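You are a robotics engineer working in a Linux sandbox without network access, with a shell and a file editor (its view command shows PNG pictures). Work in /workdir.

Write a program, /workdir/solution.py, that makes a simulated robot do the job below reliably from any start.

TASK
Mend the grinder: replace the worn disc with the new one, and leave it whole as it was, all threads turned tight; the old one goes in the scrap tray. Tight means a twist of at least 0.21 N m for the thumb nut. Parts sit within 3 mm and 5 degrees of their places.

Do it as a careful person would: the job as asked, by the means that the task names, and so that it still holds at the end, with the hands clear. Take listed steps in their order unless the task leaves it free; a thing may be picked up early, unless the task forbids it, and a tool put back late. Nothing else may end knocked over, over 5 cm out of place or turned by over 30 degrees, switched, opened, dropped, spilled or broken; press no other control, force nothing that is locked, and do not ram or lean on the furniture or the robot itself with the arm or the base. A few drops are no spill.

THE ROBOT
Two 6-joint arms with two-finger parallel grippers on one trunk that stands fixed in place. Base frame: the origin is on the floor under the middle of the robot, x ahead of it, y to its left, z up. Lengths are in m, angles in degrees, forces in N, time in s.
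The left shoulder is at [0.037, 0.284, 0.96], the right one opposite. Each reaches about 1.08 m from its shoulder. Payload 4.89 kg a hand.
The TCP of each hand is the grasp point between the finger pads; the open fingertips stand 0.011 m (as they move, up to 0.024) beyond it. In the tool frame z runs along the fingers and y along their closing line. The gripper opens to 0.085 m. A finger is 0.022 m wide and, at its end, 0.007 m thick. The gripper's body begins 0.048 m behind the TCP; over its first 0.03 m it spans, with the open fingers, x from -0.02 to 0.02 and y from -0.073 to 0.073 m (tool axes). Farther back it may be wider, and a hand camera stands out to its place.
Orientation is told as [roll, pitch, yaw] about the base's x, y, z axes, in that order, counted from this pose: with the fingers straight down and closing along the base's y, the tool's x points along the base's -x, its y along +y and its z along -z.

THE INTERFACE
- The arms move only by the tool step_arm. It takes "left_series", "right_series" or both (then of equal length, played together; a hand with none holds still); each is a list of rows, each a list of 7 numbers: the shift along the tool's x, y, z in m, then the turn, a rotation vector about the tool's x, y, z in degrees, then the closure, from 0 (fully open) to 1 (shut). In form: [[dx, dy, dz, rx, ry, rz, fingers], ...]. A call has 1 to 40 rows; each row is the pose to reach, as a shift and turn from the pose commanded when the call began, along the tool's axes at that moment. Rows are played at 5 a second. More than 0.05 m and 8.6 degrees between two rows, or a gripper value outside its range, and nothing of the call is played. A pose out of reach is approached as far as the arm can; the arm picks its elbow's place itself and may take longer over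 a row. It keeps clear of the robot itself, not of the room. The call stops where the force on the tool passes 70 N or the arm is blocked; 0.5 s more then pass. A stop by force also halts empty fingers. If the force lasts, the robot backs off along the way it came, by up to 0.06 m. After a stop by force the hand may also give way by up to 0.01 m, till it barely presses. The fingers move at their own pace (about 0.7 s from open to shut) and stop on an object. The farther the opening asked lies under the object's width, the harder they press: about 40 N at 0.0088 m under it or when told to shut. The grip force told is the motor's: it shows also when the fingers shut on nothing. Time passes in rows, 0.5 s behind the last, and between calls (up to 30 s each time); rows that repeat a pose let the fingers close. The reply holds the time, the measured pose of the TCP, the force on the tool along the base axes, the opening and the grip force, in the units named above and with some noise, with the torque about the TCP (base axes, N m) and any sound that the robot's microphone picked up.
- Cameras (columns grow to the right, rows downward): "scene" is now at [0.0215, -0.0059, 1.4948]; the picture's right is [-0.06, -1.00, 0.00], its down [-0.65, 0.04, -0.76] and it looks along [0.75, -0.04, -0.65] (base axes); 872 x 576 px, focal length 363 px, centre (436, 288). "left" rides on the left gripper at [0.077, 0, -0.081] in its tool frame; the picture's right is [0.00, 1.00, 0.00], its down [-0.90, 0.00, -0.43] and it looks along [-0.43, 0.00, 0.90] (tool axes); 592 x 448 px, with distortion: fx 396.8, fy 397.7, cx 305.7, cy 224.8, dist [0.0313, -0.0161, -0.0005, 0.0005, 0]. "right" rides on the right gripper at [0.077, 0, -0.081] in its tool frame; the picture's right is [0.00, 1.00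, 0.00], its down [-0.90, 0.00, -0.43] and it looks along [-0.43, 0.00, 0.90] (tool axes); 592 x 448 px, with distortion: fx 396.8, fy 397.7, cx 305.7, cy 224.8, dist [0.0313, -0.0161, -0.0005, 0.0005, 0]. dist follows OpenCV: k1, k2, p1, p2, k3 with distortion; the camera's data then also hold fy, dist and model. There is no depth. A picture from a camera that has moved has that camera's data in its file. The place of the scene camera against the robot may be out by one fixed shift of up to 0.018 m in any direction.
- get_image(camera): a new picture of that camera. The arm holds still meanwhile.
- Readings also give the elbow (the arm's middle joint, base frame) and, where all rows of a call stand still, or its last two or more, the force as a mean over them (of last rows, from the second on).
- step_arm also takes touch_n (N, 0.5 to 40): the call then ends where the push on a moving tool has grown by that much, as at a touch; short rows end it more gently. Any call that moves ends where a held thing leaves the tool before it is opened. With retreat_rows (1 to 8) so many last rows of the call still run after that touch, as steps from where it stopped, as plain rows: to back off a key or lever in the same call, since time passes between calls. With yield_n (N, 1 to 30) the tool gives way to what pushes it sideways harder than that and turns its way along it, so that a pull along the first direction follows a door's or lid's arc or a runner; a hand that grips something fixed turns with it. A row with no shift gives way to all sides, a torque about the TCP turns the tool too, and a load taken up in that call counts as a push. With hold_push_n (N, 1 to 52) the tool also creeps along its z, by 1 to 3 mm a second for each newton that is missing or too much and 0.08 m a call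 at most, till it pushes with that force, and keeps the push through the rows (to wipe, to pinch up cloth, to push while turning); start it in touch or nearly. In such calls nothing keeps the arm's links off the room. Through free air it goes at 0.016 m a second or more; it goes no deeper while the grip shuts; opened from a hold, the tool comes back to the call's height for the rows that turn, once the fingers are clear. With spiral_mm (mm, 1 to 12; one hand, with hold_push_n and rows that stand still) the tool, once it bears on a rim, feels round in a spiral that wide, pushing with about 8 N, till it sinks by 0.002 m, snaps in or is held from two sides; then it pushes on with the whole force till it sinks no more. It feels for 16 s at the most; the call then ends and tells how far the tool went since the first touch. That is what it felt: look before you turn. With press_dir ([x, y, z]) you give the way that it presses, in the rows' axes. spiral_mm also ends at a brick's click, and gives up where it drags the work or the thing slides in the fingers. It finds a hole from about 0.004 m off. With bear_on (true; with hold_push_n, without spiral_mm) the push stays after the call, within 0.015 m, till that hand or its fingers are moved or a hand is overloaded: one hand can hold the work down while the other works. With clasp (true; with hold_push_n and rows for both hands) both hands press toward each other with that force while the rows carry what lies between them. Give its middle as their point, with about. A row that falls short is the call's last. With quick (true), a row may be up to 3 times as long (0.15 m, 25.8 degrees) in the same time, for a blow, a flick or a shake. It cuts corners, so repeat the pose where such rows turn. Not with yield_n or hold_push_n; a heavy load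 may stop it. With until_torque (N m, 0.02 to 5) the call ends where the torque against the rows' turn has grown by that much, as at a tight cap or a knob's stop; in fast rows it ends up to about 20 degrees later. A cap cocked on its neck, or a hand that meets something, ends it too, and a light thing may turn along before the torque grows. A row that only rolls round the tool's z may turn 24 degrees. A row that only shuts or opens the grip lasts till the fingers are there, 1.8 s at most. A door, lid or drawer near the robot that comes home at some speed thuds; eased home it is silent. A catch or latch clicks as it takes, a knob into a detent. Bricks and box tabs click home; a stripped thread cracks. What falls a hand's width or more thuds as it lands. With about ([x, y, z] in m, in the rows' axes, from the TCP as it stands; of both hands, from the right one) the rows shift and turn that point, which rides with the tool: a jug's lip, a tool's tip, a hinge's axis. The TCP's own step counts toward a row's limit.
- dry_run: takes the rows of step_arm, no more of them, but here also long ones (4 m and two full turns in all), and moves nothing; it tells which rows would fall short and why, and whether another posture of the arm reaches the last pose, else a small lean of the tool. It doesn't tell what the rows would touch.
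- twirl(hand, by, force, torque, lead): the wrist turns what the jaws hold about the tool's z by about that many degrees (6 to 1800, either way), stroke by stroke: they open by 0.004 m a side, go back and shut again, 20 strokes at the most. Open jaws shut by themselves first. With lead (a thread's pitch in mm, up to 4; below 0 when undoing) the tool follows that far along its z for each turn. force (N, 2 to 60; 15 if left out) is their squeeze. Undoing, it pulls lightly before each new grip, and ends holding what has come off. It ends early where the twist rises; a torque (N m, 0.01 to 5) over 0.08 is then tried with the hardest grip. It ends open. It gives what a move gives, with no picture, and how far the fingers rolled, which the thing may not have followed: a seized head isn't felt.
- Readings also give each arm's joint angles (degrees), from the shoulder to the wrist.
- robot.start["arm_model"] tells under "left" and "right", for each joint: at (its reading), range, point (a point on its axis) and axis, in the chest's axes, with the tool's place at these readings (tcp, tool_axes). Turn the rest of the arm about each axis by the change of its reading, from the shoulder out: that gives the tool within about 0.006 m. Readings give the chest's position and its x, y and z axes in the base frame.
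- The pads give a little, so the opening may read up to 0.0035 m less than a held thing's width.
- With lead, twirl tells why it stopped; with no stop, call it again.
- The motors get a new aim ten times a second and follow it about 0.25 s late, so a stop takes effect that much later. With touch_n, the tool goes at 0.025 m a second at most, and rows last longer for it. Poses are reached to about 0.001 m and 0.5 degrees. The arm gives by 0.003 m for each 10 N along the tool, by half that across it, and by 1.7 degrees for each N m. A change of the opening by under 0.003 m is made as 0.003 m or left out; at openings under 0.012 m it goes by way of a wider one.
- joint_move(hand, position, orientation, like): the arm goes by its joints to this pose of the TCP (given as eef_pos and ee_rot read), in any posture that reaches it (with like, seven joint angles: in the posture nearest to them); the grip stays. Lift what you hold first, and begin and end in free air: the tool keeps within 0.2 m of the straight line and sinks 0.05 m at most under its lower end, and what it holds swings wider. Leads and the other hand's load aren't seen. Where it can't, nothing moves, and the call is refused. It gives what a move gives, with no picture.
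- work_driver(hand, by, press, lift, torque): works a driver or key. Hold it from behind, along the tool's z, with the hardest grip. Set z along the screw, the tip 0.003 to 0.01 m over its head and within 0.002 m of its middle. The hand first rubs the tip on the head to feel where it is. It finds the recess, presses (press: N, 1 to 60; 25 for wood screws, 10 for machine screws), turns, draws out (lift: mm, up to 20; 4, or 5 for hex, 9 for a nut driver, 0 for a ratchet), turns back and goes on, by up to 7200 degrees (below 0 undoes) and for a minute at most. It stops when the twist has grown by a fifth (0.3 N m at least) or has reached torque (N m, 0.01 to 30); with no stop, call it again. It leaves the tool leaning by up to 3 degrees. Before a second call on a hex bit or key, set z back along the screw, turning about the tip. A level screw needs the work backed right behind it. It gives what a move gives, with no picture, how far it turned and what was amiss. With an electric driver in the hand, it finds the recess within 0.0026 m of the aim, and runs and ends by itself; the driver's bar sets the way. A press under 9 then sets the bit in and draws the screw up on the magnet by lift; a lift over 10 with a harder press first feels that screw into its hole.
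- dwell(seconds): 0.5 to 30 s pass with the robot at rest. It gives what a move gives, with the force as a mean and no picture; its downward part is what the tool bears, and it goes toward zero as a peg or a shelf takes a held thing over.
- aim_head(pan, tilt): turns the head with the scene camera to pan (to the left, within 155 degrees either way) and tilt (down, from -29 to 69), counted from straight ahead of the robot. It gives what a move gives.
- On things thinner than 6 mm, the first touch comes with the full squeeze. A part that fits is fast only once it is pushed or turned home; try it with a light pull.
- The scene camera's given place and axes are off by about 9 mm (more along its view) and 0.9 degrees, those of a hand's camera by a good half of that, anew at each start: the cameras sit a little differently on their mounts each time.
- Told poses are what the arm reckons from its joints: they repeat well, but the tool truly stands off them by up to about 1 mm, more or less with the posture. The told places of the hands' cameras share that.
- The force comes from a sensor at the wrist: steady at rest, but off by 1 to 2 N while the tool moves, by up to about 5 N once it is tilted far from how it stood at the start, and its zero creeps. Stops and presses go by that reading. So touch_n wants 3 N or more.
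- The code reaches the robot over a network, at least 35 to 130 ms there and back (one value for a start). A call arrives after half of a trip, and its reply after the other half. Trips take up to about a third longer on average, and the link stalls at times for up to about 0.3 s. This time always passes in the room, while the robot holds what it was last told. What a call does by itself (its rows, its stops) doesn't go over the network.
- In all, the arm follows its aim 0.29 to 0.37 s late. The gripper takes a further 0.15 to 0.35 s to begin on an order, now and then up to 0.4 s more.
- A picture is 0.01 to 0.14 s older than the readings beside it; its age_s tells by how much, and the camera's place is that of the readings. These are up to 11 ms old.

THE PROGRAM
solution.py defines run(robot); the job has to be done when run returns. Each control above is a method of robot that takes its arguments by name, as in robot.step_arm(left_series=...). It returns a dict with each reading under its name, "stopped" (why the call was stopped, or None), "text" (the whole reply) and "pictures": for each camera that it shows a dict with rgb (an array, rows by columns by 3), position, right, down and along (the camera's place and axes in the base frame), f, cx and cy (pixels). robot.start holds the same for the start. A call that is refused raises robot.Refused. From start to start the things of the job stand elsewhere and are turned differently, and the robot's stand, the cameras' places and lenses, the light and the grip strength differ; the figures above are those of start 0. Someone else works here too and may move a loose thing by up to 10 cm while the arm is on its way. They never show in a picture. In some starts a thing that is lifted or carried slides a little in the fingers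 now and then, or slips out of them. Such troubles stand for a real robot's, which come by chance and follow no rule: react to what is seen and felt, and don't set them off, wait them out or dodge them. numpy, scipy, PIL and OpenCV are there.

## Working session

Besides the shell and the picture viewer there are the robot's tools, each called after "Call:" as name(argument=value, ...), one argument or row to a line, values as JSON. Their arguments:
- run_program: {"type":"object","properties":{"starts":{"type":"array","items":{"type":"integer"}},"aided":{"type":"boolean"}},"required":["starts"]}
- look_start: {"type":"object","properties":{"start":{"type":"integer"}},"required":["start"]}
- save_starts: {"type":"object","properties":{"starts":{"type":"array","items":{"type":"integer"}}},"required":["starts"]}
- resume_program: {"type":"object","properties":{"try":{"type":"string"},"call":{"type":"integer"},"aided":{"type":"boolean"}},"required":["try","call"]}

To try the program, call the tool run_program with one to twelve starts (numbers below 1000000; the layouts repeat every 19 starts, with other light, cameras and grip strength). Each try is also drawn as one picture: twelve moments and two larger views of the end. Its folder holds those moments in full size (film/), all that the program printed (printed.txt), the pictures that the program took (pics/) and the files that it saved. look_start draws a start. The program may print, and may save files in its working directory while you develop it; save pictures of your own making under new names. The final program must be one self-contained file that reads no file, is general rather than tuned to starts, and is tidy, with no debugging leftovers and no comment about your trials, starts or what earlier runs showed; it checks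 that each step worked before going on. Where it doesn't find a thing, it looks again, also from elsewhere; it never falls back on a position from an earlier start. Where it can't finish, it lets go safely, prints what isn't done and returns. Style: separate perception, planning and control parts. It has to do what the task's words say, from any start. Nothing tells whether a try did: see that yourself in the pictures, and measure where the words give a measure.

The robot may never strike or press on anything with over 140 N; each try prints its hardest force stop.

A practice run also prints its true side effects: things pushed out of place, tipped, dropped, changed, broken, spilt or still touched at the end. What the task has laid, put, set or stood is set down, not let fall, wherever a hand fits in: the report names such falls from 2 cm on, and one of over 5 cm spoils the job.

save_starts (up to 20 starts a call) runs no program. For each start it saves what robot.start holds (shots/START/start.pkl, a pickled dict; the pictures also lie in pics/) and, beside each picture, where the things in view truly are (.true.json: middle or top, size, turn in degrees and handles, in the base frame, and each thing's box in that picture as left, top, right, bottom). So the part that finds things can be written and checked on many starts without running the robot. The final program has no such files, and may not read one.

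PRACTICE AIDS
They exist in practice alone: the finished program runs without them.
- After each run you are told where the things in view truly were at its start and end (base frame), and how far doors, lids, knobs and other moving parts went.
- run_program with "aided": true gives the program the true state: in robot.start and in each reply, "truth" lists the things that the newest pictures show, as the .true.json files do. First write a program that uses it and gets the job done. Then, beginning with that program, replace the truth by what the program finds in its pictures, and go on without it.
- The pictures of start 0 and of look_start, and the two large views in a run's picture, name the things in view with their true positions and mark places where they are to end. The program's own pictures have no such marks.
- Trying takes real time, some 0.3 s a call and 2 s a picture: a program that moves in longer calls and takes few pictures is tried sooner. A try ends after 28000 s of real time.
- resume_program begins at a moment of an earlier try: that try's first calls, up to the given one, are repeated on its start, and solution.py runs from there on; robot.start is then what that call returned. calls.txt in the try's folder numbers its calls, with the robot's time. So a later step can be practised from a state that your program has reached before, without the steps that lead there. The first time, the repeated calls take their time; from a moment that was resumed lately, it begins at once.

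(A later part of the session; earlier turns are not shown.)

```bash
cd /workdir; cat dev/src/60_skills.py
```

```text
# ---------------------------------------------------------------------------
# Control: getting about and looking
# ---------------------------------------------------------------------------

class Scout:
    """Moves the empty hands and the head to find and measure things."""

    WHOLE_VIEWS = ((0, 0, 0.27), (-45, 10, 0.26), (-70, 30, 0.24), (0, 38, 0.24), (70, 30, 0.24),
                   (45, 10, 0.26), (0, 15, 0.22))
    CLOSE_VIEWS = ((0, 0.0), (-70, 0.0), (-135, 0.0), (-60, 0.06), (0, 0.07), (65, 0.0), (120, 0.0), (60, 0.04))

    def __init__(self, robot, bench):
        self.robot, self.bench = robot, bench
        self.arms = {side: Arm(robot, side) for side in ("left", "right")}
        self.head_mount = Mount()
        self.grinder_poses = {}

    def nearer_arm(self, point):
        return min(self.arms.values(), key=lambda arm: norm(point - SHOULDER[arm.side]))

    def go(self, arm, pose):
        """Take an empty hand to a pose, over all things and with the other hand out of the way."""
        for other in self.arms.values():
            if other is not arm and pose is not arm.home:
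                self.go_home(other)
        way = route(self.bench, arm.aim, pose, hand_underside(arm.gap), 0.02, 0.07)
        arm.travel(*way, rest=3)
        if way[-1].p[2] > pose.p[2] + 0.0005 and arm.touches(pose, rest=3):
            raise Mishap(f"the {arm.side} hand met something on its way down")

    def go_home(self, arm):
        if norm(arm.aim.p - arm.home.p) > 0.01:
            self.go(arm, arm.home)

    def look_round(self, pan=0, tilt=45):
        self.robot.aim_head(pan=pan, tilt=tilt)
        return View(self.robot.get_image(camera="scene")["pictures"]["scene"], self.head_mount)

    def look_over(self):
        """With the hands out of the way, note where the table is bare."""
        bench = self.bench
        for arm in self.arms.values():
            self.go_home(arm)
        scene = self.look_round()
        if bench.grinder.pose:
            bench.bare_table = BareTable(scene, bench.grinder.pose.at_height(bench.table))
        return scene

    def look_at(self, arm, point, distance, swing=0.0):
        """A view of a point from about this far, or None if that is out of reach."""
        for yaw, farther in product((0.0, heading(point - SHOULDER[arm.side])), (0, 0.03, 0.06, 0.1)):
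            pose = viewpoint(arm.side, point, distance + farther, yaw + swing)
            if pose and headroom(self.bench, pose, hand_underside(arm.gap), margin=0.015) > 0.015:
                self.go(arm, pose)
                return arm.look()
        return None

    def close_views(self, arm, thing):
        """Views of a thing from close by, from one side after the other."""
        size = np.abs(thing.shape.points).max(axis=0)
        point, inward = thing.pose.p + UP * size[2], -55 if arm.side == "left" else 55
        for swing in (0, inward, -inward):
            if view := self.look_at(arm, point, 0.14 + size[:2].max(), swing):
                yield view

    def survey(self):
        """Find the grinder, calibrate the cameras on it, and find what lies beside it."""
        bench = self.bench
        for arm in self.arms.values():
            arm.open()
            arm.travel(arm.home)
        for pan, tilt in ((0, 45), (25, 40), (-25, 40), (0, 58)):
            scene = self.look_round(pan, tilt)
            bench.guard.pose = Pose([0.8, 0, TABLE_GUESS + FLANGE_HEIGHT])
            if detect(scene, bench.guard, 0.4, rise_spread=0.02):
                break
        else:
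            raise Stuck("the grinder is nowhere to be seen")
        glimpse = bench.guard.pose.p
        for side in sorted(self.arms, key=lambda side: -norm(glimpse - SHOULDER[side])):
            self.study_whole(self.arms[side])
        for part in (bench.worn, bench.washer):
            part.pose = bench.grinder.pose * part.seat
        self.head_mount.error *= Pose(scene.camera.R.T @ (bench.guard.pose.p - glimpse))
        scene = self.look_over()
        for thing in (bench.new, bench.tray):
            thing.pose = bench.grinder.pose.at_height(bench.table)
            if search(scene, thing, 0.6, allowed=partial(bench.bears, thing)) < 2 * LEAST_SCORE:
                self.hunt(thing)

    def study_whole(self, arm):
        """Calibrate a hand's camera on the assembled grinder."""
        bench = self.bench
        for swing in (0, 15, -15):
            first = self.overlook(arm, swing, 0, 0.3)
            if first and detect(first, bench.guard, 0.1, rises=np.linspace(-0.04, 0.04, 11), rise_spread=0.01):
                views = [self.overlook(arm, yaw + swing, *rest) for yaw, *rest in self.WHOLE_VIEWS]
                if calibrate(arm.mount, list(filter(None, views)), bench.guard, bench.nut, bench.feeder):
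                    break
        else:
            raise Stuck(f"the {arm.side} camera can't make out the grinder")
        bench.grinder.pose = self.grinder_poses[arm.side] = grinder_pose(bench.guard, bench.nut, bench.feeder)
        arm.travel(arm.home)

    def overlook(self, arm, yaw, lean, distance):
        """A view of the assembled grinder with the fingers higher than the feeder, or None if out of reach."""
        guard = self.bench.guard.pose.p
        pose = viewpoint(arm.side, guard + [0.025, 0, 0.057], distance, yaw, lean)
        pose = pose and pose.at_height(max(pose.p[2], guard[2] + 0.165))
        if not (pose and reaches(arm.side, pose)):
            return None
        arm.travel(pose, rest=3)
        return arm.look()

    def feel_height(self, arm):
        """Touch the top of the nut, which fixes all heights on the grinder."""
        bench = self.bench
        top = bench.grinder.pose.p + UP * (bench.nut.seat.p[2] + bench.nut.height + finger_tip(0))
        self.go(arm, Pose(top + UP * 0.025, attitude()))
        arm.shut()
        touched = arm.touches(arm.aim.at_height(top[2] - 0.008), force=3.0, pace=0.003)
        rise = arm.pose.p[2] - top[2]
        arm.travel(arm.aim.raised(0.02))
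        if not touched or abs(rise) > 0.006:
            raise Mishap("the nut wasn't felt where it was seen")
        bench.grinder.pose = bench.grinder.pose.raised(rise)

    def study_spindle(self, arm):
        """Look at the spindle from close by and all round, to fix its axis for this hand and camera."""
        bench, views = self.bench, []
        target = Body(OPEN_GRINDER, bench.grinder.pose)
        arm.open(0.07)
        for yaw, rise in self.CLOSE_VIEWS:
            poses = (Pose(target.pose.p + UP * (0.09 + rise), attitude(yaw, lean)) for lean in LEANS)
            if pose := next((pose for pose in poses if reaches(arm.side, pose)), None):
                self.go(arm, pose)
                views.append(arm.look())
        if len(views) < 3:
            return
        if not recalibrate(arm.mount, views, target):
            raise Mishap("the spindle isn't plain to see")
        bench.grinder.pose = self.grinder_poses[arm.side] = target.pose

    def sees(self, arm, thing):
        """Look closely at where a thing should lie, if need be from two sides. True if it is there."""
        return any(detect(view, thing, 0.025, self.bench.things(but=thing))
                   for view in islice(self.close_views(arm, thing), 2))

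    def examine(self, arm, thing):
        """Measure from three sides a thing that may sit high or askew. True if it is there."""
        views = list(self.close_views(arm, thing))
        return bool(views) and measure_askew(views, thing, self.bench.things(but=thing))

    def locate(self, arm, thing):
        """Measure a thing from close by, after a hunt for it if it isn't where it was."""
        for _ in range(4):
            before = thing.pose.p
            if not (self.sees(arm, thing) or self.examine(arm, thing)):
                self.hunt(thing)
            elif norm(thing.pose.p - before) < 0.015:
                return
        raise Mishap(f"the {thing.name} can't be made out from close by")

    def hunt(self, thing):
        """Look for a thing from above, in wider and wider rings round where it was.
        If it lies flat nowhere, examine the places that looked most like it."""
        bench, last, doubtful = self.bench, thing.pose, []
        for place in hunting_places(bench, last.p):
            if view := self.look_at(self.nearer_arm(place), place, 0.32):
                thing.pose = upright(place, last.yaw)
                score = search(view, thing, 0.16, bench.levels(but=thing), partial(bench.bears, thing))
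                doubtful.append((score, thing.pose))
                if (score > LEAST_SCORE and detect(view, thing, 0.002, bench.things(but=thing))
                        and self.sees(self.nearer_arm(thing.pose.p), thing)):
                    return
                thing.pose = last
        for _, thing.pose in sorted(doubtful, key=lambda find: -find[0])[:4]:
            if self.examine(self.nearer_arm(thing.pose.p), thing):
                return
        thing.pose = last
        raise Stuck(f"the {thing.name} is nowhere to be found")


# ---------------------------------------------------------------------------
# Control: a part in the hand
# ---------------------------------------------------------------------------

class Hold:
    """A part in a hand; `held` is its pose in the tool's frame."""

    HOME, NEARLY_HOME, DOWN = 0.0018, 0.003, 0.006

    def __init__(self, bench, arm, part, held):
        self.bench, self.arm, self.part, self.held = bench, arm, part, held
        self.origin = part.pose

    @property
    def firm(self):
        width = self.part.grip.width
        return self.arm.closure == 1 and max(width - 0.0045, 0.0015) < self.arm.gap < width + 0.0025

    def check(self):
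        """Make sure that the fingers still have the part, and note where that is."""
        self.part.pose = self.arm.pose * self.held
        if not self.firm:
            raise Mishap(f"the {self.part.name} isn't in the fingers")

    def measure(self):
        """See how the part sits in the fingers."""
        self.check()
        view = self.arm.look()
        self.part.pose = view.tool * self.held
        measure_held(view, self.part)
        self.held = view.tool.inverse() * self.part.pose

    def tool_at(self, place):
        return place * self.held.inverse()

    def height_over(self, place):
        """How much higher than the place the part is; if it seems high, a look tells whether it has slid."""
        self.check()
        if self.part.pose.p[2] - place.p[2] > self.HOME:
            self.measure()
        return self.part.pose.p[2] - place.p[2]

    def lift(self):
        """Draw the part up with care till it is clear of all that is under it."""
        part = self.part
        under = self.bench.heights(part.pose.apply(part.underside), but=part).max()
        snagged = self.arm.touches(self.arm.aim.raised(max(under - part.pose.p[2], 0) + 0.008), force=12.0)
        self.check()
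        if snagged:
            raise Mishap(f"the {part.name} is caught")

    def carry(self, place):
        """Take the part to above the place, high enough over all things to allow for a slide in the fingers."""
        arm, part = self.arm, self.part
        points = np.vstack([hand_underside(arm.gap), self.held.apply(part.underside)])
        try:
            arm.travel(*route(self.bench, arm.aim, self.tool_at(place), points, 0.035, 0.045, but=part))
            self.measure()
            arm.travel(self.tool_at(place.at_height(part.pose.p[2])), rest=3)
        finally:
            self.check()

    def lower(self, place):
        """Go down till the part bears. Returns how much higher than the place it then is."""
        self.arm.touches(self.tool_at(place).raised(-0.008), pace=0.003)
        return self.height_over(place)

    def lay(self, place):
        """Set the part on a level surface."""
        self.carry(place)
        if abs(self.lower(place)) > self.DOWN:
            raise Mishap(f"the place for the {self.part.name} isn't clear")

    def seat(self, place):
        """Put the part on to the spindle, the post or the bowl, feeling for the way where it sticks."""
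        for _ in range(3):
            self.carry(place)
            high, before = self.lower(place), np.inf
            while self.HOME < high < before - 0.001:
                self.arm.feel_for_hole()
                high, before = self.height_over(place), high
            if high <= self.NEARLY_HOME:
                return
            self.lift()
        raise Mishap(f"the {self.part.name} won't go home")

    def release(self):
        """Open the fingers and draw them up off the part."""
        self.arm.open(self.part.grip.opening)
        self.arm.travel(self.arm.aim.raised(self.part.grip.depth + 0.02), rest=0)

    def put_back(self):
        """Set the part down where it was taken from, or failing that, on what is under it."""
        try:
            if norm((self.part.pose.p - self.origin.p)[:2]) > 0.005:
                self.lift()
                (self.seat if self.origin.p[2] > self.bench.table + 0.01 else self.lay)(self.origin)
                return
        except Mishap as mishap:
            print(f"It can't be put back: {mishap}.")
        if self.firm:
            self.arm.touches(self.arm.aim.at_height(self.bench.table))
            self.part.pose = self.arm.pose * self.held

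    def abandon(self):
        """After a mishap, set down what is still held, and open the fingers."""
        arm, part = self.arm, self.part
        if self.firm:
            self.put_back()
        if arm.closure == 1 and not self.firm and self.bench.over_seat(part, within=0.02):
            part.pose = self.bench.grinder.pose * part.seat
        self.release()
        arm.roll(-arm.wrist)


# ---------------------------------------------------------------------------
# Control: the thread
# ---------------------------------------------------------------------------

class Thread:
    """Turns the thumb nut on the spindle, stroke by stroke; `seat` is where the nut sits when tight."""

    STROKE, LAST_STROKE = 288, 200
    TIGHT, TIGHT_ENOUGH = 0.32, 0.25

    def __init__(self, hold, seat):
        self.hold, self.arm, self.nut, self.seat = hold, hold.arm, hold.part, seat

    def regrip(self, wrist):
        """Let go of the nut, turn the wrist to this angle, see how high the nut is, and take it again.
        Returns the twist that is read with open fingers."""
        hold, arm, nut = self.hold, self.arm, self.nut
        arm.open(nut.grip.opening)
        arm.roll(wrist - arm.wrist)
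        hold.held = nut.grip.pose(0).inverse()
        nut.pose = upright([*self.seat.p[:2], max(nut.pose.p[2], self.seat.p[2])], arm.aim.yaw + 180)
        arm.travel(hold.tool_at(nut.pose))
        zero = arm.twist
        fit([arm.look()], [nut], [Unknown(nut, [0.0003, 0.0003, 0.002, 0, 0, 0])], reaches=(5, 3, 2, 1.5))
        height = nut.pose.p[2]
        arm.shut()
        hold.check()
        nut.pose = nut.pose.at_height(height)
        return zero

    def stroke(self, angle, **options):
        """Take a new grip and turn the nut (above 0: on). True if the whole stroke was made."""
        self.regrip(-angle / 2)
        whole = self.arm.roll(angle, PITCH, **options)
        self.nut.pose = self.nut.pose.raised(-PITCH * (self.arm.wrist + angle / 2) / 360)
        return whole

    def is_free(self):
        """Try the held nut with a light pull."""
        return not self.arm.touches(self.arm.aim.raised(0.005), force=6.0, pace=0.0025)

    def unscrew(self):
        """Turn the nut off; it stays in the fingers."""
        for _ in range(18):
            self.stroke(-self.STROKE)
            if self.is_free():
                self.arm.roll(-self.arm.wrist)
                return
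        raise Stuck("the thumb nut won't come off")

    def start(self):
        """Turn the nut, which rests on the spindle's end, about the spindle till its thread has taken."""
        arm, axis = self.arm, Pose(self.seat.p)
        arm.move(*(axis * upright(-UP * (0.001 + PITCH * turned / 360), -turned) * axis.inverse() * arm.aim
                   for turned in np.arange(0, self.STROKE / 2 - arm.wrist, 8)))
        self.hold.check()
        if self.is_free():
            raise Mishap("the thumb nut's thread didn't take")

    def screw_down(self):
        """Run the nut down, slowly where it is nearly home, and turn it tight."""
        for _ in range(24):
            far = self.nut.pose.p[2] - self.seat.p[2] > 0.002
            angle, pace = (self.STROKE, 24) if far else (self.LAST_STROKE, 5)
            if not self.stroke(angle, pace=pace, until_torque=0.12) and self.tighten():
                return
        raise Stuck("the thumb nut won't go tight")

    def tighten(self):
        """Turn the nut in small steps, reading the twist after each. True once it is tight."""
        zero, most = self.regrip(-60.0), 0.0
        for _ in range(50):
            self.arm.roll(1.2 if most > 0.08 else 2.5, PITCH)
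            most = max(most, self.arm.twist - zero)
            if most > self.TIGHT:
                break
        print(f"The thumb nut took a twist of {most:.2f} N m.")
        return most > self.TIGHT_ENOUGH


# ---------------------------------------------------------------------------
# Control: the steps of the job
# ---------------------------------------------------------------------------

class Fitter:
    """Takes parts off and puts them on, trying again where a step goes wrong."""

    TRIES = 6

    def __init__(self, robot):
        self.bench = Bench()
        self.scout = Scout(robot, self.bench)
        self.arms = self.scout.arms
        self.hold = None

    @property
    def sides(self):
        """Both sides, that of the hand nearer to the grinder first."""
        return sorted(self.arms, key=lambda side: norm(self.bench.grinder.pose.p - SHOULDER[side]))

    def seat_of(self, part, side):
        """The part's place on the grinder, as this hand has measured it."""
        return self.scout.grinder_poses[side] * part.seat

    def persist(self, step, *arguments):
        """Do a step; after a mishap, free the hand, look over the table and begin the step anew."""
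        trouble = None
        for _ in range(self.TRIES):
            try:
                if trouble:
                    print(f"Trying again: {trouble}.")
                    self.free_hand()
                    self.scout.look_over()
                return step(*arguments)
            except Mishap as mishap:
                trouble = mishap
        raise Stuck(str(trouble))

    def free_hand(self):
        hold, self.hold = self.hold, None
        if hold:
            hold.abandon()

    def let_go(self):
        hold, self.hold = self.hold, None
        hold.release()

    def choose(self, part, planner):
        """Find the part, and the best plan that `planner` gives for either hand, or None."""
        sides = self.sides[:1] if part is self.bench.nut else self.sides
        measured = []
        while True:
            plan = min(filter(None, map(planner, sides)), default=None,
                       key=lambda plan: plan.cost + 4 * (plan.side != sides[0]))
            arm = self.arms[plan.side] if plan else self.scout.nearer_arm(part.pose.p)
            if arm in measured:
                return plan
            self.scout.locate(arm, part)
            measured.append(arm)

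    def pick(self, part, plan):
        """Take up a part as planned."""
        if not plan:
            raise Mishap(f"there is no grip on the {part.name}")
        bench, arm = self.bench, self.arms[plan.side]
        hold = Hold(bench, arm, part, plan.held)
        arm.open(part.grip.opening)
        self.scout.go(arm, hold.tool_at(part.pose * Pose(UP * (part.grip.depth + 0.012))))
        if not is_there(arm.look(), part, bench.things(but=part)):
            raise Mishap(f"the {part.name} has been moved")
        self.hold = hold
        if arm.touches(hold.tool_at(part.pose)):
            raise Mishap(f"the fingers met something on their way to the {part.name}")
        if part is bench.nut and bench.over_seat(part):
            Thread(hold, self.seat_of(part, arm.side)).unscrew()
        else:
            arm.shut()
        hold.measure()
        hold.lift()

    def fetch(self, part, planner):
        """Take up a part, after parking it anew if no grip serves both here and there. Returns the plan."""
        plan = self.choose(part, planner)
        if not plan:
            self.park(part)
            plan = self.choose(part, planner)
        self.pick(part, plan)
        return plan

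    def park(self, part):
        """Set a part down on a bare place of the table."""
        bench = self.bench

        def planner(side):
            place = parking_place(bench, side, part)
            return place and plan_grip(bench, side, part, place)

        plan = self.choose(part, planner)
        self.pick(part, plan)
        self.hold.lay(plan.goal)
        part.pose = upright(part.pose.p, part.pose.yaw).at_height(bench.table)
        self.let_go()
        if not self.scout.sees(self.arms[plan.side], part):
            raise Mishap(f"the {part.name} isn't where it was set down")

    def scrap(self, part):
        """See to it that a part lies in the scrap tray."""
        bench, scout = self.bench, self.scout
        arm = scout.nearer_arm(bench.tray.pose.p)
        scout.locate(arm, bench.tray)
        if bench.in_tray(part) and scout.sees(arm, part) and bench.in_tray(part):
            return
        plan = self.fetch(part, lambda side: plan_grip(bench, side, part, bench.tray.pose.raised(TRAY_FLOOR)))
        self.hold.lay(plan.goal)
        part.pose = upright(part.pose.p).at_height(plan.goal.p[2])
        self.let_go()
        if not (scout.sees(arm, bench.tray) and scout.sees(arm, part) and bench.in_tray(part)):
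            raise Mishap(f"the {part.name} isn't in the tray")

    def sits_in_place(self, part, side):
        """Look from three sides whether a part sits in its place."""
        seat = self.seat_of(part, side) * part.sag
        return (self.scout.examine(self.arms[side], part)
                and norm(part.pose.p - seat.p) < 0.0028 and (seat.inverse() * part.pose).tilt < 4)

    def mount(self, part):
        """See to it that a part sits in its place on the grinder."""
        if self.bench.over_seat(part) and self.sits_in_place(part, self.sides[0]):
            return
        plan = self.fetch(part, lambda side: plan_grip(self.bench, side, part, self.seat_of(part, side)))
        self.hold.seat(plan.goal)
        self.let_go()
        if not self.sits_in_place(part, plan.side):
            raise Mishap(f"the {part.name} doesn't sit in its place")

    def screw_on(self):
        """Put the nut on and turn it tight."""
        side, nut = self.sides[0], self.bench.nut
        seat = self.seat_of(nut, side)
        plan = self.fetch(nut, lambda side: plan_grip(self.bench, side, nut, seat.raised(THREAD), (0,), 90.0))
        self.hold.seat(plan.goal)
        thread = Thread(self.hold, seat)
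        thread.start()
        thread.screw_down()
        self.let_go()
        if not self.sits_in_place(nut, side):
            raise Mishap("the thumb nut doesn't sit in its place")

    def true_up(self):
        """With the guard off, measure the spindle exactly."""
        near, far = self.sides
        self.scout.feel_height(self.arms[near])
        for side in (far, near):
            self.scout.study_spindle(self.arms[side])
        for part in (self.bench.worn, self.bench.washer, self.bench.nut):
            part.pose = self.seat_of(part, near)

    def stand_clear(self):
        self.free_hand()
        for arm in self.arms.values():
            self.scout.go_home(arm)


# ---------------------------------------------------------------------------
# The job
# ---------------------------------------------------------------------------

def run(robot):
    fitter = Fitter(robot)
    bench = fitter.bench
    steps = [
        ("find the grinder, the new disc and the tray", fitter.scout.survey),
        ("take the drip feeder off", fitter.park, bench.feeder),
        ("take the splash guard off", fitter.park, bench.guard),
        ("measure the spindle", fitter.true_up),
        ("take the thumb nut off", fitter.park, bench.nut),
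        ("take the clamp washer off", fitter.park, bench.washer),
        ("lay the worn disc in the scrap tray", fitter.scrap, bench.worn),
        ("put the new disc on", fitter.mount, bench.new),
        ("put the clamp washer on", fitter.mount, bench.washer),
        ("screw the thumb nut tight", fitter.screw_on),
        ("put the splash guard on", fitter.mount, bench.guard),
        ("put the drip feeder on", fitter.mount, bench.feeder),
        ("make sure that the worn disc is still in the tray", fitter.scrap, bench.worn),
    ]
    for index, (_, *step) in enumerate(steps):
        try:
            fitter.persist(*step)
        except (Stuck, robot.Refused) as trouble:
            print(f"Stopped: {trouble}. Not done: {'; '.join(left[0] for left in steps[index:])}.")
            break
    else:
        print("The grinder is whole again with the new disc, and the worn one is in the scrap tray.")
    try:
        fitter.stand_clear()
    except (Mishap, robot.Refused) as trouble:
        print(f"The hands aren't clear: {trouble}.")
```

```bash
cd /workdir; ls -la runs/023_start0 | head -20; cat runs/023_start0/printed.txt | head -30; cat dev/dbg.py; cat dev/lg.sh
```

```text
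total 1184
drwxr-xr-x  4 agent agent    4096 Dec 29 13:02 .
drwxr-xr-x 37 agent agent    4096 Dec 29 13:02 ..
-rw-r--r--  1 agent agent     194 Jan  1  1970 calls.txt
drwxr-xr-x  2 agent agent    4096 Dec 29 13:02 film
-rw-r--r--  1 agent agent 1117531 Jan  1  1970 film.png
drwxr-xr-x  2 agent agent    4096 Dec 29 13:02 pics
-rw-r--r--  1 agent agent    2064 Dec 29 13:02 printed.txt
-rw-r--r--  1 agent agent   68191 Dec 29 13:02 solution.py
[ 850.    0. 1050.] [ 849.8   -0.2 1050.2] [-0.2  0.1 -0.1] left 5.8 None ["right joints allow a turn about the tool's z of: [150.0, -190.0]"]
[ 870.    0. 1050.] [ 858.8   -0.1 1049.8] [-0.  -0.3 -0.1] left -10.6 None ['right hand out of reach, approached as far as the arm can: row 1 (row 1: joint 3 at its end (1 is at the shoulder); short by 0.011 m and 0.0 degrees)', "right joints allow a turn about the tool's z of: [150.0, -190.0]"]
[ 880.    0. 1050.] [ 860.3   -1.2 1049.5] [ 0.1 -0.4 -0.1] left -18.8 None ['right hand out of reach, approached as far as the arm can: row 1 (row 1: joint 3 at its end (1 is at the shoulder); short by 0.008 m and 0.0 degrees)', "right joints allow a turn about the tool's z of: [150.0, -190.0]"]
[ 890.    0. 1050.] [ 861.9   -1.7 1048.4] [ 0.1 -0.5 -0.1] left -27.1 None ['right hand out of reach, approached as far as the arm can: row 1 (row 1: joint 3 at its end (1 is at the shoulder); short by 0.008 m and 0.0 degrees)', "right joints allow a turn about the tool's z of: [150.0, -190.0]"]
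[ 910.    0. 1050.] [ 863.3   -1.9 1048.5] [ 0.3 -0.7 -0. ] left -43.7 None ['right hand out of reach, approached as far as the arm can: row 1 (row 1: joint 3 at its end (1 is at the shoulder); short by 0.018 m and 0.0 degrees)', "right joints allow a turn about the tool's z of: [150.0, -190.0]"]
[ 850.    0. 1050.] [ 803.2   -2.  1047.4] [ 0.2 -0.6 -0.1] left 5.8 None ["right joints allow a turn about the tool's z of: [150.0, -190.0]"]
[ 800.    0. 1050.] [ 753.3   -2.2 1047.2] [ 0.2 -0.6 -0.1] left 46.0 None ["right joints allow a turn about the tool's z of: [150.0, -190.0]"]
[ 920.    0. 1050.] [ 878.5  -34.3 1049.2] [ 0.3 -0.4  0.1] left -52.1 None ['right hand out of reach, approached as far as the arm can: row 5 (row 5: joint 3 at its end (1 is at the shoulder); short by 0.028 m and 0.0 degrees)', "right joints allow a turn about the tool's z of: [150.0, -190.0]"]
[ 800.    0. 1050.] [ 757.8  -34.4 1048. ] [ 0.3 -0.4 -0. ] left 46.0 None ["right joints allow a turn about the tool's z of: [150.0, -190.0]"]


# ===== development hooks (not part of the program) =====
import pickle, traceback, time as _time
np.set_printoptions(precision=1,suppress=True,linewidth=200)
_LOG=open('log.txt','w'); _S=dict(n=0,t=0,truth={},calls=0)
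def log(*a):
    print('%6.1f #%d'%(_S['t'],_S['calls']),*a,file=_LOG); _LOG.flush()
def save(view,name,reply=None):
    P=dict(png=cv2.imencode('.png',view.rgb)[1],position=view.told.p,right=view.told.R[:,0],down=view.told.R[:,1],along=view.told.R[:,2],f=view.focal[0],fy=view.focal[1],cx=view.centre[0],cy=view.centre[1],dist=view.dist)
    pickle.dump(dict(P=P,p=None if view.tool is None else view.tool.p,R=None if view.tool is None else view.tool.R,gap=view.gap,mount=(view.mount.error.p,view.mount.error.R,view.mount.known),truth=list(_S['truth'].values())),open(name+'.pkl','wb'))
class _Spy:
    def __init__(s,r): s.r=r; s.start=r.start; s.Refused=r.Refused
    def __getattr__(s,k):
        f=getattr(s.r,k)
        def g(**kw):
            r=f(**kw); _S['calls']+=1; _S['t']=r.get('time',_S['t'])
            if k=='get_image': _S['truth']={t['name']:t for t in r.get('truth',[])}
            if k=='step_arm':
                side='left' if 'left_series' in kw else 'right'
                extra=[l for l in r['text'].split('\n') if not l.startswith(('left_','right_','left joints','right joints','time','chest','head','stopped in'))]
                rows=kw[side+'_series']
                if len(rows)==1 and 1<rows[0][5]<3 and rows[0][6]==1: log('   twist',r[side+'_ft_torque'][2])
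                if r['stopped'] or extra: log('   .',side,np.array(r[side+'_eef_pos'])*1e3,'gap',r[side+'_finger_gap'],'F',r[side+'_ft_force'],{a:b for a,b in kw.items() if 'series' not in a and a!='press_dir'},(r['stopped'] or '').replace('the force on the tool changed by as much as was asked','touch')[11:110],extra or '')
            return r
        return g
def true_foot(body):
    t=_S['truth'].get(body.name)
    if not t: return None
    c=np.array(t['centre'],float); h={'drip feeder':0.0305,'splash guard':0.02,'thumb nut':0.009,'clamp washer':0.0045,'scrap tray':0.014}.get(body.name,0.012)
    off=np.array([0.0195,-0.005,h]) if body.name=='drip feeder' else np.array([0,0,h])
    return c-body.pose.R@off,t
def cmp(body):
    s='%s p%s yaw %.1f tilt %.1f s%.2f'%(body.name,body.pose.p*1e3,body.pose.yaw,body.pose.tilt,body.support)
    tf=true_foot(body)
    if tf: s+=' | err %s true yaw %s tilt %s'%((body.pose.p-tf[0])*1e3,tf[1]['yaw'],tf[1].get('tilt'))
    return s
_vi=View.__init__
def _view_init(s,*a,**k):
    _vi(s,*a,**k); _S['n']+=1; s.n=_S['n']; save(s,'v%03d'%s.n)
View.__init__=_view_init
_search=search
def search(view,body,*a,**k):
    r=_search(view,body,*a,**k); _S['score']=r; return r
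_detect=detect
def detect(view,body,*a,**k):
    t=_time.process_time(); r=_detect(view,body,*a,**k)
    if body.name: log('  detect v%d'%view.n,r,'score %.2f'%_S['score'],cmp(body),'%.1fs'%(_time.process_time()-t))
    return r
_mh=measure_held
def measure_held(view,part,*a):
    b=part.pose; t=_time.process_time(); r=_mh(view,part,*a); d=b.inverse()*part.pose
    log('  held v%d'%view.n,part.support>=LEAST_SUPPORT,cmp(part),'change',d.p*1e3,turn_vector(d.R),'%.1fs'%(_time.process_time()-t))
def alltruth(scout):
    for cam in ('scene',*[k for k,a in scout.arms.items() if norm(a.aim.p-a.home.p)>0.02]):
        scout.robot.get_image(camera=cam)
        log('   TRUTH',cam,'; '.join('%s %s y%s t%s'%(k,np.round(np.array(t.get('centre',t.get('top')))*1e3).astype(int).tolist(),t.get('yaw'),t.get('tilt')) for k,t in _S['truth'].items()))
def _wrap(cls,name,after=None):
    f=getattr(cls,name)
    def g(s,*a,**k):
        log(name,*[getattr(x,'name',None) or getattr(x,'side',None) or (x.p*1e3 if isinstance(x,Pose) else x if isinstance(x,(int,float,str)) else '') for x in a])
        try: r=f(s,*a,**k)
        except Mishap as e:
            log('  MISHAP in',name,e)
            if name in ('park','scrap','mount','screw_on'): alltruth(s.scout)
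            e.args=(e.args[0],)
            raise
        if after: log('  ->',after(s,r,*a))
        return r
    setattr(cls,name,g)
_m=lambda s,r,arm,*a:'mount %s %s grinder %s yaw %.2f'%(arm.mount.error.p*1e3,np.round(turn_vector(arm.mount.error.R),2).tolist(),s.bench.grinder.pose.p*1e3,s.bench.grinder.pose.yaw)
_wrap(Scout,'study_whole',lambda s,r,arm:_m(s,r,arm)+' supp %.2f %.2f %.2f'%(s.bench.guard.support,s.bench.nut.support,s.bench.feeder.support))
_wrap(Scout,'study_spindle',_m); _wrap(Scout,'feel_height',_m); _wrap(Scout,'hunt')
for _n in ('park','scrap','mount','screw_on','free_hand'): _wrap(Fitter,_n)
_wrap(Thread,'tighten'); _wrap(Hold,'put_back')
_wrap(Fitter,'sits_in_place',lambda s,r,part,side:'%s off %s'%(r,(part.pose.p-(s.seat_of(part,side)*part.sag).p)*1e3))
_wrap(Fitter,'choose',lambda s,r,*a:r and '%s lean %.0f yaw %.0f goal %s yaw %.0f'%(r.side,180-r.held.tilt,wrap((a[0].pose*r.held.inverse()).yaw+180),r.goal.p*1e3,r.goal.yaw))
_rg=Thread.regrip
def _regrip(s,*a):
    r=_rg(s,*a); log('  regrip',cmp(s.nut),'zero',r); return r
Thread.regrip=_regrip
_ma=measure_askew
def measure_askew(views,body,*a):
    t=_time.process_time(); r=_ma(views,body,*a); log('  askew v%d'%views[0].n,r,cmp(body),len(views),'%.1fs'%(_time.process_time()-t)); return r
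_wrap(Hold,'lower',lambda s,r,*a:'high %.1f'%(r*1e3)); _wrap(Hold,'seat',lambda s,r,*a:cmp(s.part))
_run=run
def run(robot):
    try: _run(_Spy(robot))
    except Exception: print(traceback.format_exc()[-900:]); log(traceback.format_exc())
#!/bin/bash
sed -e 's/; the commanded pose now lies.*//' -e 's/ true yaw/ T/' -e "s/{'touch_n': /{t/" "$1/log.txt" | cut -c1-${2:-190}
```

```bash
cd /workdir; cat dev/src/00_head.py dev/src/10_geometry.py dev/src/15_robot.py dev/src/20_vision.py
```

```text
"""Mend the lap grinder: strip it, swap the worn disc for the new one, and build it up again."""

from collections import namedtuple
from functools import cached_property, partial
from itertools import islice, product

import cv2
import numpy as np
from scipy.spatial.transform import Rotation


# ---------------------------------------------------------------------------
# Geometry
# ---------------------------------------------------------------------------

UP = np.array([0.0, 0.0, 1.0])
FINGERS_DOWN = np.diag([-1.0, 1.0, -1.0])


def turn(vector):
    """Rotation matrix of a rotation vector given in degrees."""
    return Rotation.from_rotvec(np.asarray(vector, float), degrees=True).as_matrix()


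def turn_vector(matrix):
    return Rotation.from_matrix(matrix).as_rotvec(degrees=True)


def attitude(yaw=0.0, lean=0.0):
    """Tool axes with the fingers down, leaning `lean` degrees toward the heading `yaw`."""
    return turn([0, 0, yaw]) @ turn([0, -lean, 0]) @ FINGERS_DOWN


def heading(vector):
    return float(np.degrees(np.arctan2(vector[1], vector[0])))


def wrap(angle):
    return (angle + 180.0) % 360.0 - 180.0


def norm(vector):
    return float(np.linalg.norm(vector))


class Pose:
    """A position `p` and axes `R`."""

    def __init__(self, p=(0.0, 0.0, 0.0), R=None):
        self.p = np.array(p, float)
        self.R = np.eye(3) if R is None else np.array(R, float)

    def __mul__(self, other):
        return Pose(self.p + self.R @ other.p, self.R @ other.R)

    def inverse(self):
        return Pose(-self.R.T @ self.p, self.R.T)

    def apply(self, points):
        return np.asarray(points, float) @ self.R.T + self.p

    def shifted(self, shift):
        return Pose(self.p + shift, self.R)

    def raised(self, height):
        return self.shifted(UP * height)

    def at_height(self, z):
        return Pose([self.p[0], self.p[1], z], self.R)

    def nudged(self, step):
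        """Shifted by step[:3] (m) and turned by step[3:] (degrees), along its own axes."""
        return self * Pose(step[:3], turn(step[3:]))

    @property
    def yaw(self):
        return heading(self.R[:, 0])

    @property
    def tilt(self):
        return float(np.degrees(np.arccos(np.clip(self.R[2, 2], -1, 1))))


def upright(position, yaw=0.0):
    return Pose(position, turn([0, 0, yaw]))


def spun(angle):
    return upright((0, 0, 0), angle)


# ---------------------------------------------------------------------------
# Measures of the robot
# ---------------------------------------------------------------------------

MAX_GAP = 0.085
FINGER_HALF_WIDTH = 0.011
HAND_CAMERA = Pose([0.077, 0.0, -0.081], turn([-20.0, -20.04, 88.4]))
SHOULDER = {"left": np.array([0.06, 0.42, 0.96]), "right": np.array([0.06, -0.42, 0.96])}
MOUNT_SPREADS = [0.006] * 3 + [0.6] * 3


def finger_tip(gap):
    """How far the fingertips stand beyond the TCP at this opening."""
    return float(np.interp(gap, [0, 0.02, 0.034, 0.047, 0.06, 0.072, 0.085],
                           [0.0242, 0.0243, 0.0234, 0.0218, 0.0193, 0.016, 0.0113]))


# ---------------------------------------------------------------------------
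# Perception: cameras
# ---------------------------------------------------------------------------

def hits_box(starts, end, low, high):
    """Which of the segments from `starts` to `end` pass through the box."""
    way = end - starts
    way = np.where(np.abs(way) < 1e-9, 1e-9, way)
    a, b = (low - starts) / way, (high - starts) / way
    enter = np.maximum(np.minimum(a, b).max(axis=1), 0)
    return enter < np.minimum(np.maximum(a, b).min(axis=1), 1)


def hits_cylinder(starts, end, x, y, radius, low, high):
    """Which of the segments from `starts` to `end` pass through the upright cylinder."""
    way = end - starts
    rise = np.where(np.abs(way[:, 2]) < 1e-9, 1e-9, way[:, 2])
    a, b = (low - starts[:, 2]) / rise, (high - starts[:, 2]) / rise
    first, last = np.maximum(np.minimum(a, b), 0), np.minimum(np.maximum(a, b), 1)
    offset, flat = starts[:, :2] - [x, y], way[:, :2]
    nearest = -(offset * flat).sum(axis=1) / ((flat ** 2).sum(axis=1) + 1e-12)
    nearest = np.minimum(np.maximum(nearest, first), last)
    return (first < last) & (np.linalg.norm(offset + flat * nearest[:, None], axis=1) < radius)


class Mount:
    """How a camera truly sits against its told pose."""

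    def __init__(self):
        self.error = Pose()
        self.known = False


class View:
    """One picture, the camera that took it and, for a hand camera, the hand."""

    DIRECTIONS = 8

    def __init__(self, picture, mount, tool=None, gap=None):
        self.rgb = np.ascontiguousarray(picture["rgb"])
        self.height, self.width = self.rgb.shape[:2]
        axes = np.column_stack([picture["right"], picture["down"], picture["along"]])
        self.told = Pose(picture["position"], Rotation.from_matrix(axes).as_matrix())
        if tool is not None:
            tool = Pose(tool.p, self.told.R @ HAND_CAMERA.R.T)
            self.told = tool * HAND_CAMERA
        self.focal = np.array([picture["f"], picture.get("fy", picture["f"])], float)
        self.centre = np.array([picture["cx"], picture["cy"]], float)
        self.dist = np.array(picture.get("dist", np.zeros(5)), float)
        self.mount, self.tool, self.gap = mount, tool, gap
        scaled = self.rgb.astype(np.float32) / 255
        self.lab = cv2.GaussianBlur(cv2.cvtColor(scaled, cv2.COLOR_RGB2Lab), (0, 0), 0.7)

    @property
    def camera(self):
        return self.told * self.mount.error

    def project(self, points):
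        camera = self.camera
        local = (np.asarray(points) - camera.p) @ camera.R
        depth = np.maximum(local[..., 2], 1e-3)
        x, y = np.clip(local[..., 0] / depth, -2, 2), np.clip(local[..., 1] / depth, -2, 2)
        k1, k2, p1, p2, k3 = self.dist
        r2 = x * x + y * y
        gain = 1 + r2 * (k1 + r2 * (k2 + r2 * k3))
        u = x * gain + 2 * p1 * x * y + p2 * (r2 + 2 * x * x)
        v = y * gain + 2 * p2 * x * y + p1 * (r2 + 2 * y * y)
        return np.stack([u, v], axis=-1) * self.focal + self.centre

    def pixel_size(self, point):
        return norm(point - self.camera.p) / self.focal[0]

    def inside(self, pixels, margin=3):
        u, v = pixels[..., 0], pixels[..., 1]
        return (u > margin) & (v > margin) & (u < self.width - 1 - margin) & (v < self.height - 1 - margin)

    def cells(self, pixels):
        """Row and column indices of pixels."""
        return (np.clip(pixels[..., 1] + 0.5, 0, self.height - 1).astype(int),
                np.clip(pixels[..., 0] + 0.5, 0, self.width - 1).astype(int))

    def sample(self, image, pixels):
        """Values of `image` at an array of pixels with at least two dimensions."""
        pixels = pixels.astype(np.float32)
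        return cv2.remap(image, pixels[..., 0], pixels[..., 1], cv2.INTER_LINEAR,
                         borderMode=cv2.BORDER_REPLICATE)

    def behind_fingers(self, points):
        hidden = np.zeros(len(points), bool)
        if self.tool is None:
            return hidden
        back = self.tool.inverse()
        points, eye = back.apply(points), back.apply(self.camera.p)
        slack = 0.001 if self.mount.known else 0.006
        inner, tip = self.gap / 2, finger_tip(self.gap)
        boxes = [((-0.011, inner + 0.001, -0.1), (0.011, inner + 0.008, tip)),
                 ((-0.008, inner + 0.001, -0.1), (0.008, inner + 0.017, tip - 0.004)),
                 ((-0.018, max(inner - 0.01, 0), -0.1), (0.018, 0.075, tip - 0.04))]
        for low, high in boxes:
            for mirror in ([1, 1, 1], [1, -1, 1]):
                hidden |= hits_box(points * mirror, eye * mirror,
                                   np.array(low) - slack, np.array(high) + slack)
        return hidden

    @cached_property
    def unhidden(self):
        """The pixels that show the room rather than the fingers."""
        rows, columns = np.mgrid[2:self.height:4, 2:self.width:4]
        flat = (np.column_stack([columns.ravel(), rows.ravel()]) - self.centre) / self.focal
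        far = self.camera.apply(np.column_stack([flat, np.ones(len(flat))]))
        hidden = self.behind_fingers(far).reshape(rows.shape).astype(np.uint8)
        return cv2.resize(hidden, (self.width, self.height), interpolation=cv2.INTER_NEAREST) == 0

    def tint(self, hue):
        """A map from 0 to 1 of how plainly each pixel has this hue."""
        a, b = self.lab[..., 1], self.lab[..., 2]
        along = a * np.cos(np.radians(hue)) + b * np.sin(np.radians(hue))
        aside = b * np.cos(np.radians(hue)) - a * np.sin(np.radians(hue))
        return np.clip((along - np.abs(aside) - 7) / 7, 0, 1)

    @cached_property
    def contrast(self):
        """For each edge direction, a map from 0 to 1 of how plain an edge is."""
        smooth = cv2.GaussianBlur(self.lab, (0, 0), 0.8)
        du = cv2.Sobel(smooth, cv2.CV_32F, 1, 0, scale=1 / 8)
        dv = cv2.Sobel(smooth, cv2.CV_32F, 0, 1, scale=1 / 8)
        whole = np.sqrt((du * du + dv * dv).sum(axis=2))
        maps = []
        for angle in np.arange(self.DIRECTIONS) * np.pi / self.DIRECTIONS:
            slope = du * np.float32(np.cos(angle)) + dv * np.float32(np.sin(angle))
            across = np.linalg.norm(slope, axis=2)
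            maps.append((across / (whole + 1e-3)) ** 4 * across / (across + 1.5))
        return np.array(maps)


# ---------------------------------------------------------------------------
# Perception: edge models, and how they are found and fitted in pictures
# ---------------------------------------------------------------------------

NEAR, FAR = 1, -1
LEAST_SCORE, LEAST_SUPPORT, GOOD_SUPPORT = 0.25, 0.55, 0.9


class Edges:
    """Points along edges of a part with their tangents; where `facing` is given,
    a point shows only from that side."""

    def __init__(self, points, tangents, facing=None):
        self.points, self.tangents = points, tangents
        self.facing = np.zeros_like(points) if facing is None else facing


def rim(radius, z, half=0, x=0.0):
    """A circular edge: all of it, or its NEAR or FAR half."""
    angles = np.linspace(0, 2 * np.pi, int(np.clip(radius * 3000, 32, 120)), endpoint=False)
    out = np.column_stack([np.cos(angles), np.sin(angles), 0 * angles])
    return Edges(out * radius + [x, 0, z], np.cross(UP, out), out * half)


def square(side, z, half=0, x=0.0):
    """A square edge without its corners."""
    along = np.linspace(-0.38, 0.38, int(np.clip(side * 400, 6, 20)))[:, None] * side
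    outs = np.array([(1, 0, 0), (0, 1, 0), (-1, 0, 0), (0, -1, 0)], float)
    points = [out * side / 2 + along * np.cross(UP, out) + [x, 0, z] for out in outs]
    outs = np.repeat(outs, len(along), axis=0)
    return Edges(np.vstack(points), np.cross(UP, outs), outs * half)


class Shape:
    """Model of a thing. `solids` are cylinders (x, y, radius, low, high) that hide what is behind;
    `blocks` are rounded boxes (x, y, half length, half width, radius, top) to keep clear of;
    `paint` is a hue with points that show it; `period` is the turn after which the thing
    looks the same (0: round); `pieces` are simpler shapes to search for in its stead, one by one."""

    def __init__(self, edges, solids=(), blocks=(), paint=None, period=0, pieces=()):
        self.points = np.vstack([edge.points for edge in edges])
        self.tangents = np.vstack([edge.tangents for edge in edges])
        self.facing = np.vstack([edge.facing for edge in edges])
        self.solids, self.blocks, self.paint = solids, blocks, paint
        self.period, self.pieces = period, pieces


class Body:
    """A shape at a pose."""

    def __init__(self, shape, pose, name=""):
        self.shape, self.pose, self.name = shape, pose, name
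        self.support = 0.0

    def hides(self, points, eye):
        back = self.pose.inverse()
        points, eye = back.apply(points), back.apply(eye)
        hidden = np.zeros(len(points), bool)
        for solid in self.shape.solids:
            hidden |= hits_cylinder(points, eye, *solid)
        return hidden

    def outline(self, view, others=()):
        """The edge points that show in the view (part's frame), their pixels and normals."""
        shape, eye = self.shape, view.camera.p
        points = self.pose.apply(shape.points)
        pixels = view.project(points)
        sight = eye - points
        sight /= np.linalg.norm(sight, axis=1, keepdims=True)
        facing = shape.facing @ self.pose.R.T
        shows = view.inside(pixels) & ~view.behind_fingers(points)
        shows &= ~facing.any(axis=1) | ((facing * sight).sum(axis=1) > 0.05)
        for body in (self, *others):
            shows &= ~body.hides(points + sight * 0.002, eye)
        along = view.project(points + shape.tangents @ self.pose.R.T * 1e-4) - pixels
        along /= np.linalg.norm(along, axis=1, keepdims=True) + 1e-12
        return shape.points[shows], pixels[shows], along[shows, ::-1] * [1, -1]


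def edge_scores(view, shape, axes, places):
    """How plainly the shape's edges show in the view, for each of the places."""
    keep = np.linspace(0, len(shape.points) - 1, min(len(shape.points), 90)).astype(int)
    offsets, tangents, facing = (a[keep] @ axes.T for a in (shape.points, shape.tangents, shape.facing))
    scores = []
    for some in np.array_split(places, len(places) // 1500 + 1):
        points = offsets + some[:, None]
        pixels = view.project(points)
        along = view.project(points + tangents * 1e-4) - pixels
        angles = np.arctan2(-along[..., 0], along[..., 1])
        layers = np.round(angles / np.pi * View.DIRECTIONS).astype(int) % View.DIRECTIONS
        rows, columns = view.cells(pixels)
        due = (facing * (view.camera.p - points)).sum(axis=2) >= 0
        shown = due & view.inside(pixels) & view.unhidden[rows, columns]
        plain = (view.contrast[layers, rows, columns] * shown).sum(axis=1)
        scores.append(plain / np.maximum(shown.sum(axis=1), 0.7 * due.sum(axis=1)))
    return np.concatenate(scores)


def paint_shares(view, shape, axes, places):
    """How much of the shape's painted surface shows its hue, for each of the places."""
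    hue, points = shape.paint
    pixels = view.project(points @ axes.T + places[:, None])
    rows, columns = view.cells(pixels)
    shown = view.inside(pixels) & view.unhidden[rows, columns]
    return (view.tint(hue)[rows, columns] * shown).sum(axis=1) / np.maximum(shown.sum(axis=1), len(points) / 2)


def search(view, body, span, rises=(0.0,), allowed=None):
    """Slide and turn the body over a level grid to where it shows best; returns that score."""
    shape, start = body.shape, body.pose
    if shape.pieces:
        first, second = (Body(piece, start) for piece in shape.pieces)
        score = search(view, first, span, rises, allowed)
        second.pose = first.pose
        score = min(score, search(view, second, 0.002))
        body.pose = second.pose
        return score
    step = 1.5 * view.pixel_size(start.p)
    ticks = np.arange(-np.ceil(span / step), np.ceil(span / step) + 1) * step
    places = start.p + np.stack(np.meshgrid(ticks, ticks, rises), axis=-1).reshape(-1, 3)
    places = places[view.inside(view.project(places), margin=-20)]
    if allowed is not None:
        places = places[allowed(places)]
    if shape.paint is not None and len(places):
        shares = paint_shares(view, shape, start.R, places)
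        places = places[shares > max(0.35, shares.max() - 0.35)]
    if not len(places):
        return 0.0
    notch = np.degrees(step / np.linalg.norm(shape.points[:, :2], axis=1).max()) * 1.5
    best = 0.0
    for angle in np.arange(-shape.period / 2, shape.period / 2, notch) if shape.period else [0.0]:
        axes = turn([0, 0, angle]) @ start.R
        scores = edge_scores(view, shape, axes, places)
        if scores.max() > best:
            best, body.pose = float(scores.max()), Pose(places[scores.argmax()], axes)
    return best


class Matches:
    """The picture's edges that lie within `reach` pixels of a body's outline.
    Pixels finer than the models count as that coarse."""

    FINEST = 0.00033

    def __init__(self, view, body, others, reach):
        self.view, self.body = view, body
        self.local, pixels, self.normals = body.outline(view, [b for b in others if b is not body])
        self.scale = max(1.0, self.FINEST / view.pixel_size(body.pose.apply(body.shape.points.mean(axis=0))))
        if not len(pixels):
            self.targets, self.weights = pixels, np.zeros(0)
            return
        reach = round(2 * reach * self.scale) / 2
        ticks = np.arange(-reach - 1, reach + 1.01, 0.5)
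        line = pixels[:, None] + self.normals[:, None] * ticks[:, None]
        aside = self.normals[:, None, ::-1] * [1, -1]
        profile = sum(view.sample(view.lab, line + aside * k) for k in (-1, 0, 1)) / 3
        slope = np.linalg.norm(profile[:, 2:] - profile[:, :-2], axis=2)
        left, middle, right = slope[:, :-2], slope[:, 1:-1], slope[:, 2:]
        ticks = ticks[2:-2]
        plain = middle / (middle + 4) * ((middle >= left) & (middle >= right) & (middle > 0.8))
        best = (plain * np.exp(-0.5 * (ticks / reach) ** 2)).argmax(axis=1)
        left, middle, right, plain = (a[np.arange(len(best)), best] for a in (left, middle, right, plain))
        fine = np.clip(0.25 * (right - left) / (2 * middle - left - right + 1e-6), -0.25, 0.25)
        self.targets = pixels + self.normals * (ticks[best] + fine)[:, None]
        self.weights = plain

    def errors(self):
        pixels = self.view.project(self.body.pose.apply(self.local))
        return ((pixels - self.targets) * self.normals).sum(axis=1) / self.scale


class Unknown:
    """A pose (an attribute of `owner`) that a fit may change, with how far it is
    expected to be off along (m) and about (degrees) its own axes; 0 holds an axis."""

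    def __init__(self, owner, spreads, attribute="pose"):
        self.owner, self.attribute = owner, attribute
        self.start = getattr(owner, attribute)
        self.spreads = np.array(spreads, float)
        self.free = np.flatnonzero(self.spreads)

    def set(self, values):
        step = np.zeros(6)
        step[self.free] = values * self.spreads[self.free]
        setattr(self.owner, self.attribute, self.start.nudged(step))


def fit(views, bodies, unknowns, others=(), reaches=(4, 3, 2, 1.5, 1.5)):
    """Adjust the unknowns till the bodies' edges lie on those of the pictures.
    Leaves in each body the share of its outline that found an edge."""
    splits = np.cumsum([len(unknown.free) for unknown in unknowns])
    values = np.zeros(splits[-1])

    def errors(trial):
        for unknown, part in zip(unknowns, np.split(trial, splits[:-1])):
            unknown.set(part)
        return np.concatenate([match.errors() for match in matches])

    for reach in reaches:
        matches = [Matches(view, body, [*bodies, *others], reach) for view in views for body in bodies]
        plain = np.concatenate([match.weights for match in matches])
        base = errors(values)
        slopes = np.column_stack([(errors(values + step) - base) / 1e-3
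                                  for step in np.eye(len(values)) * 1e-3])
        change = np.zeros(len(values))
        for _ in range(6):
            weights = plain / (1 + ((base + slopes @ change) / (0.35 * reach)) ** 2) ** 2
            weighted = slopes.T * weights
            change = -np.linalg.solve(weighted @ slopes + np.eye(len(values)), weighted @ base + values)
        values = values + change
        errors(values)
    for body in bodies:
        found = np.concatenate([(match.weights > 0.2) & (np.abs(match.errors()) < 1.0)
                                for match in matches if match.body is body])
        body.support = found.sum() / max(len(found), 24)


def best_fit(views, body, starts, spreads, others=(), reaches=(3, 2, 1.5, 1.5)):
    """Fit a body from one start after the other till it fits well, and keep the best fit."""
    best = None
    for body.pose in starts:
        fit(views, [body], [Unknown(body, spreads)], others, reaches)
        if best is None or body.support > best[0] + 0.03:
            best = body.support, body.pose
        if best[0] > GOOD_SUPPORT:
            break
    body.support, body.pose = best


def around(pose):
    """The pose, and four others a chamfer's width beside it."""
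    return [pose.shifted([x / 1000, y / 1000, 0]) for x, y in ((0, 0), (1, 0), (-1, 0), (0, 1), (0, -1))]


def detect(view, body, span, others=(), rises=(0.0,), allowed=None, rise_spread=0.0007):
    """Look for a body within `span` of its pose, which stays as it was if the body isn't found."""
    before, body.support = body.pose, 0.0
    if search(view, body, span, rises, allowed) > LEAST_SCORE:
        spreads = [0.005, 0.005, rise_spread, *((0.5, 1, 5) if body.shape.period else (0, 0, 0))]
        best_fit([view], body, around(body.pose), spreads, others)
    if body.support < LEAST_SUPPORT:
        body.pose = before
    return body.support >= LEAST_SUPPORT
```

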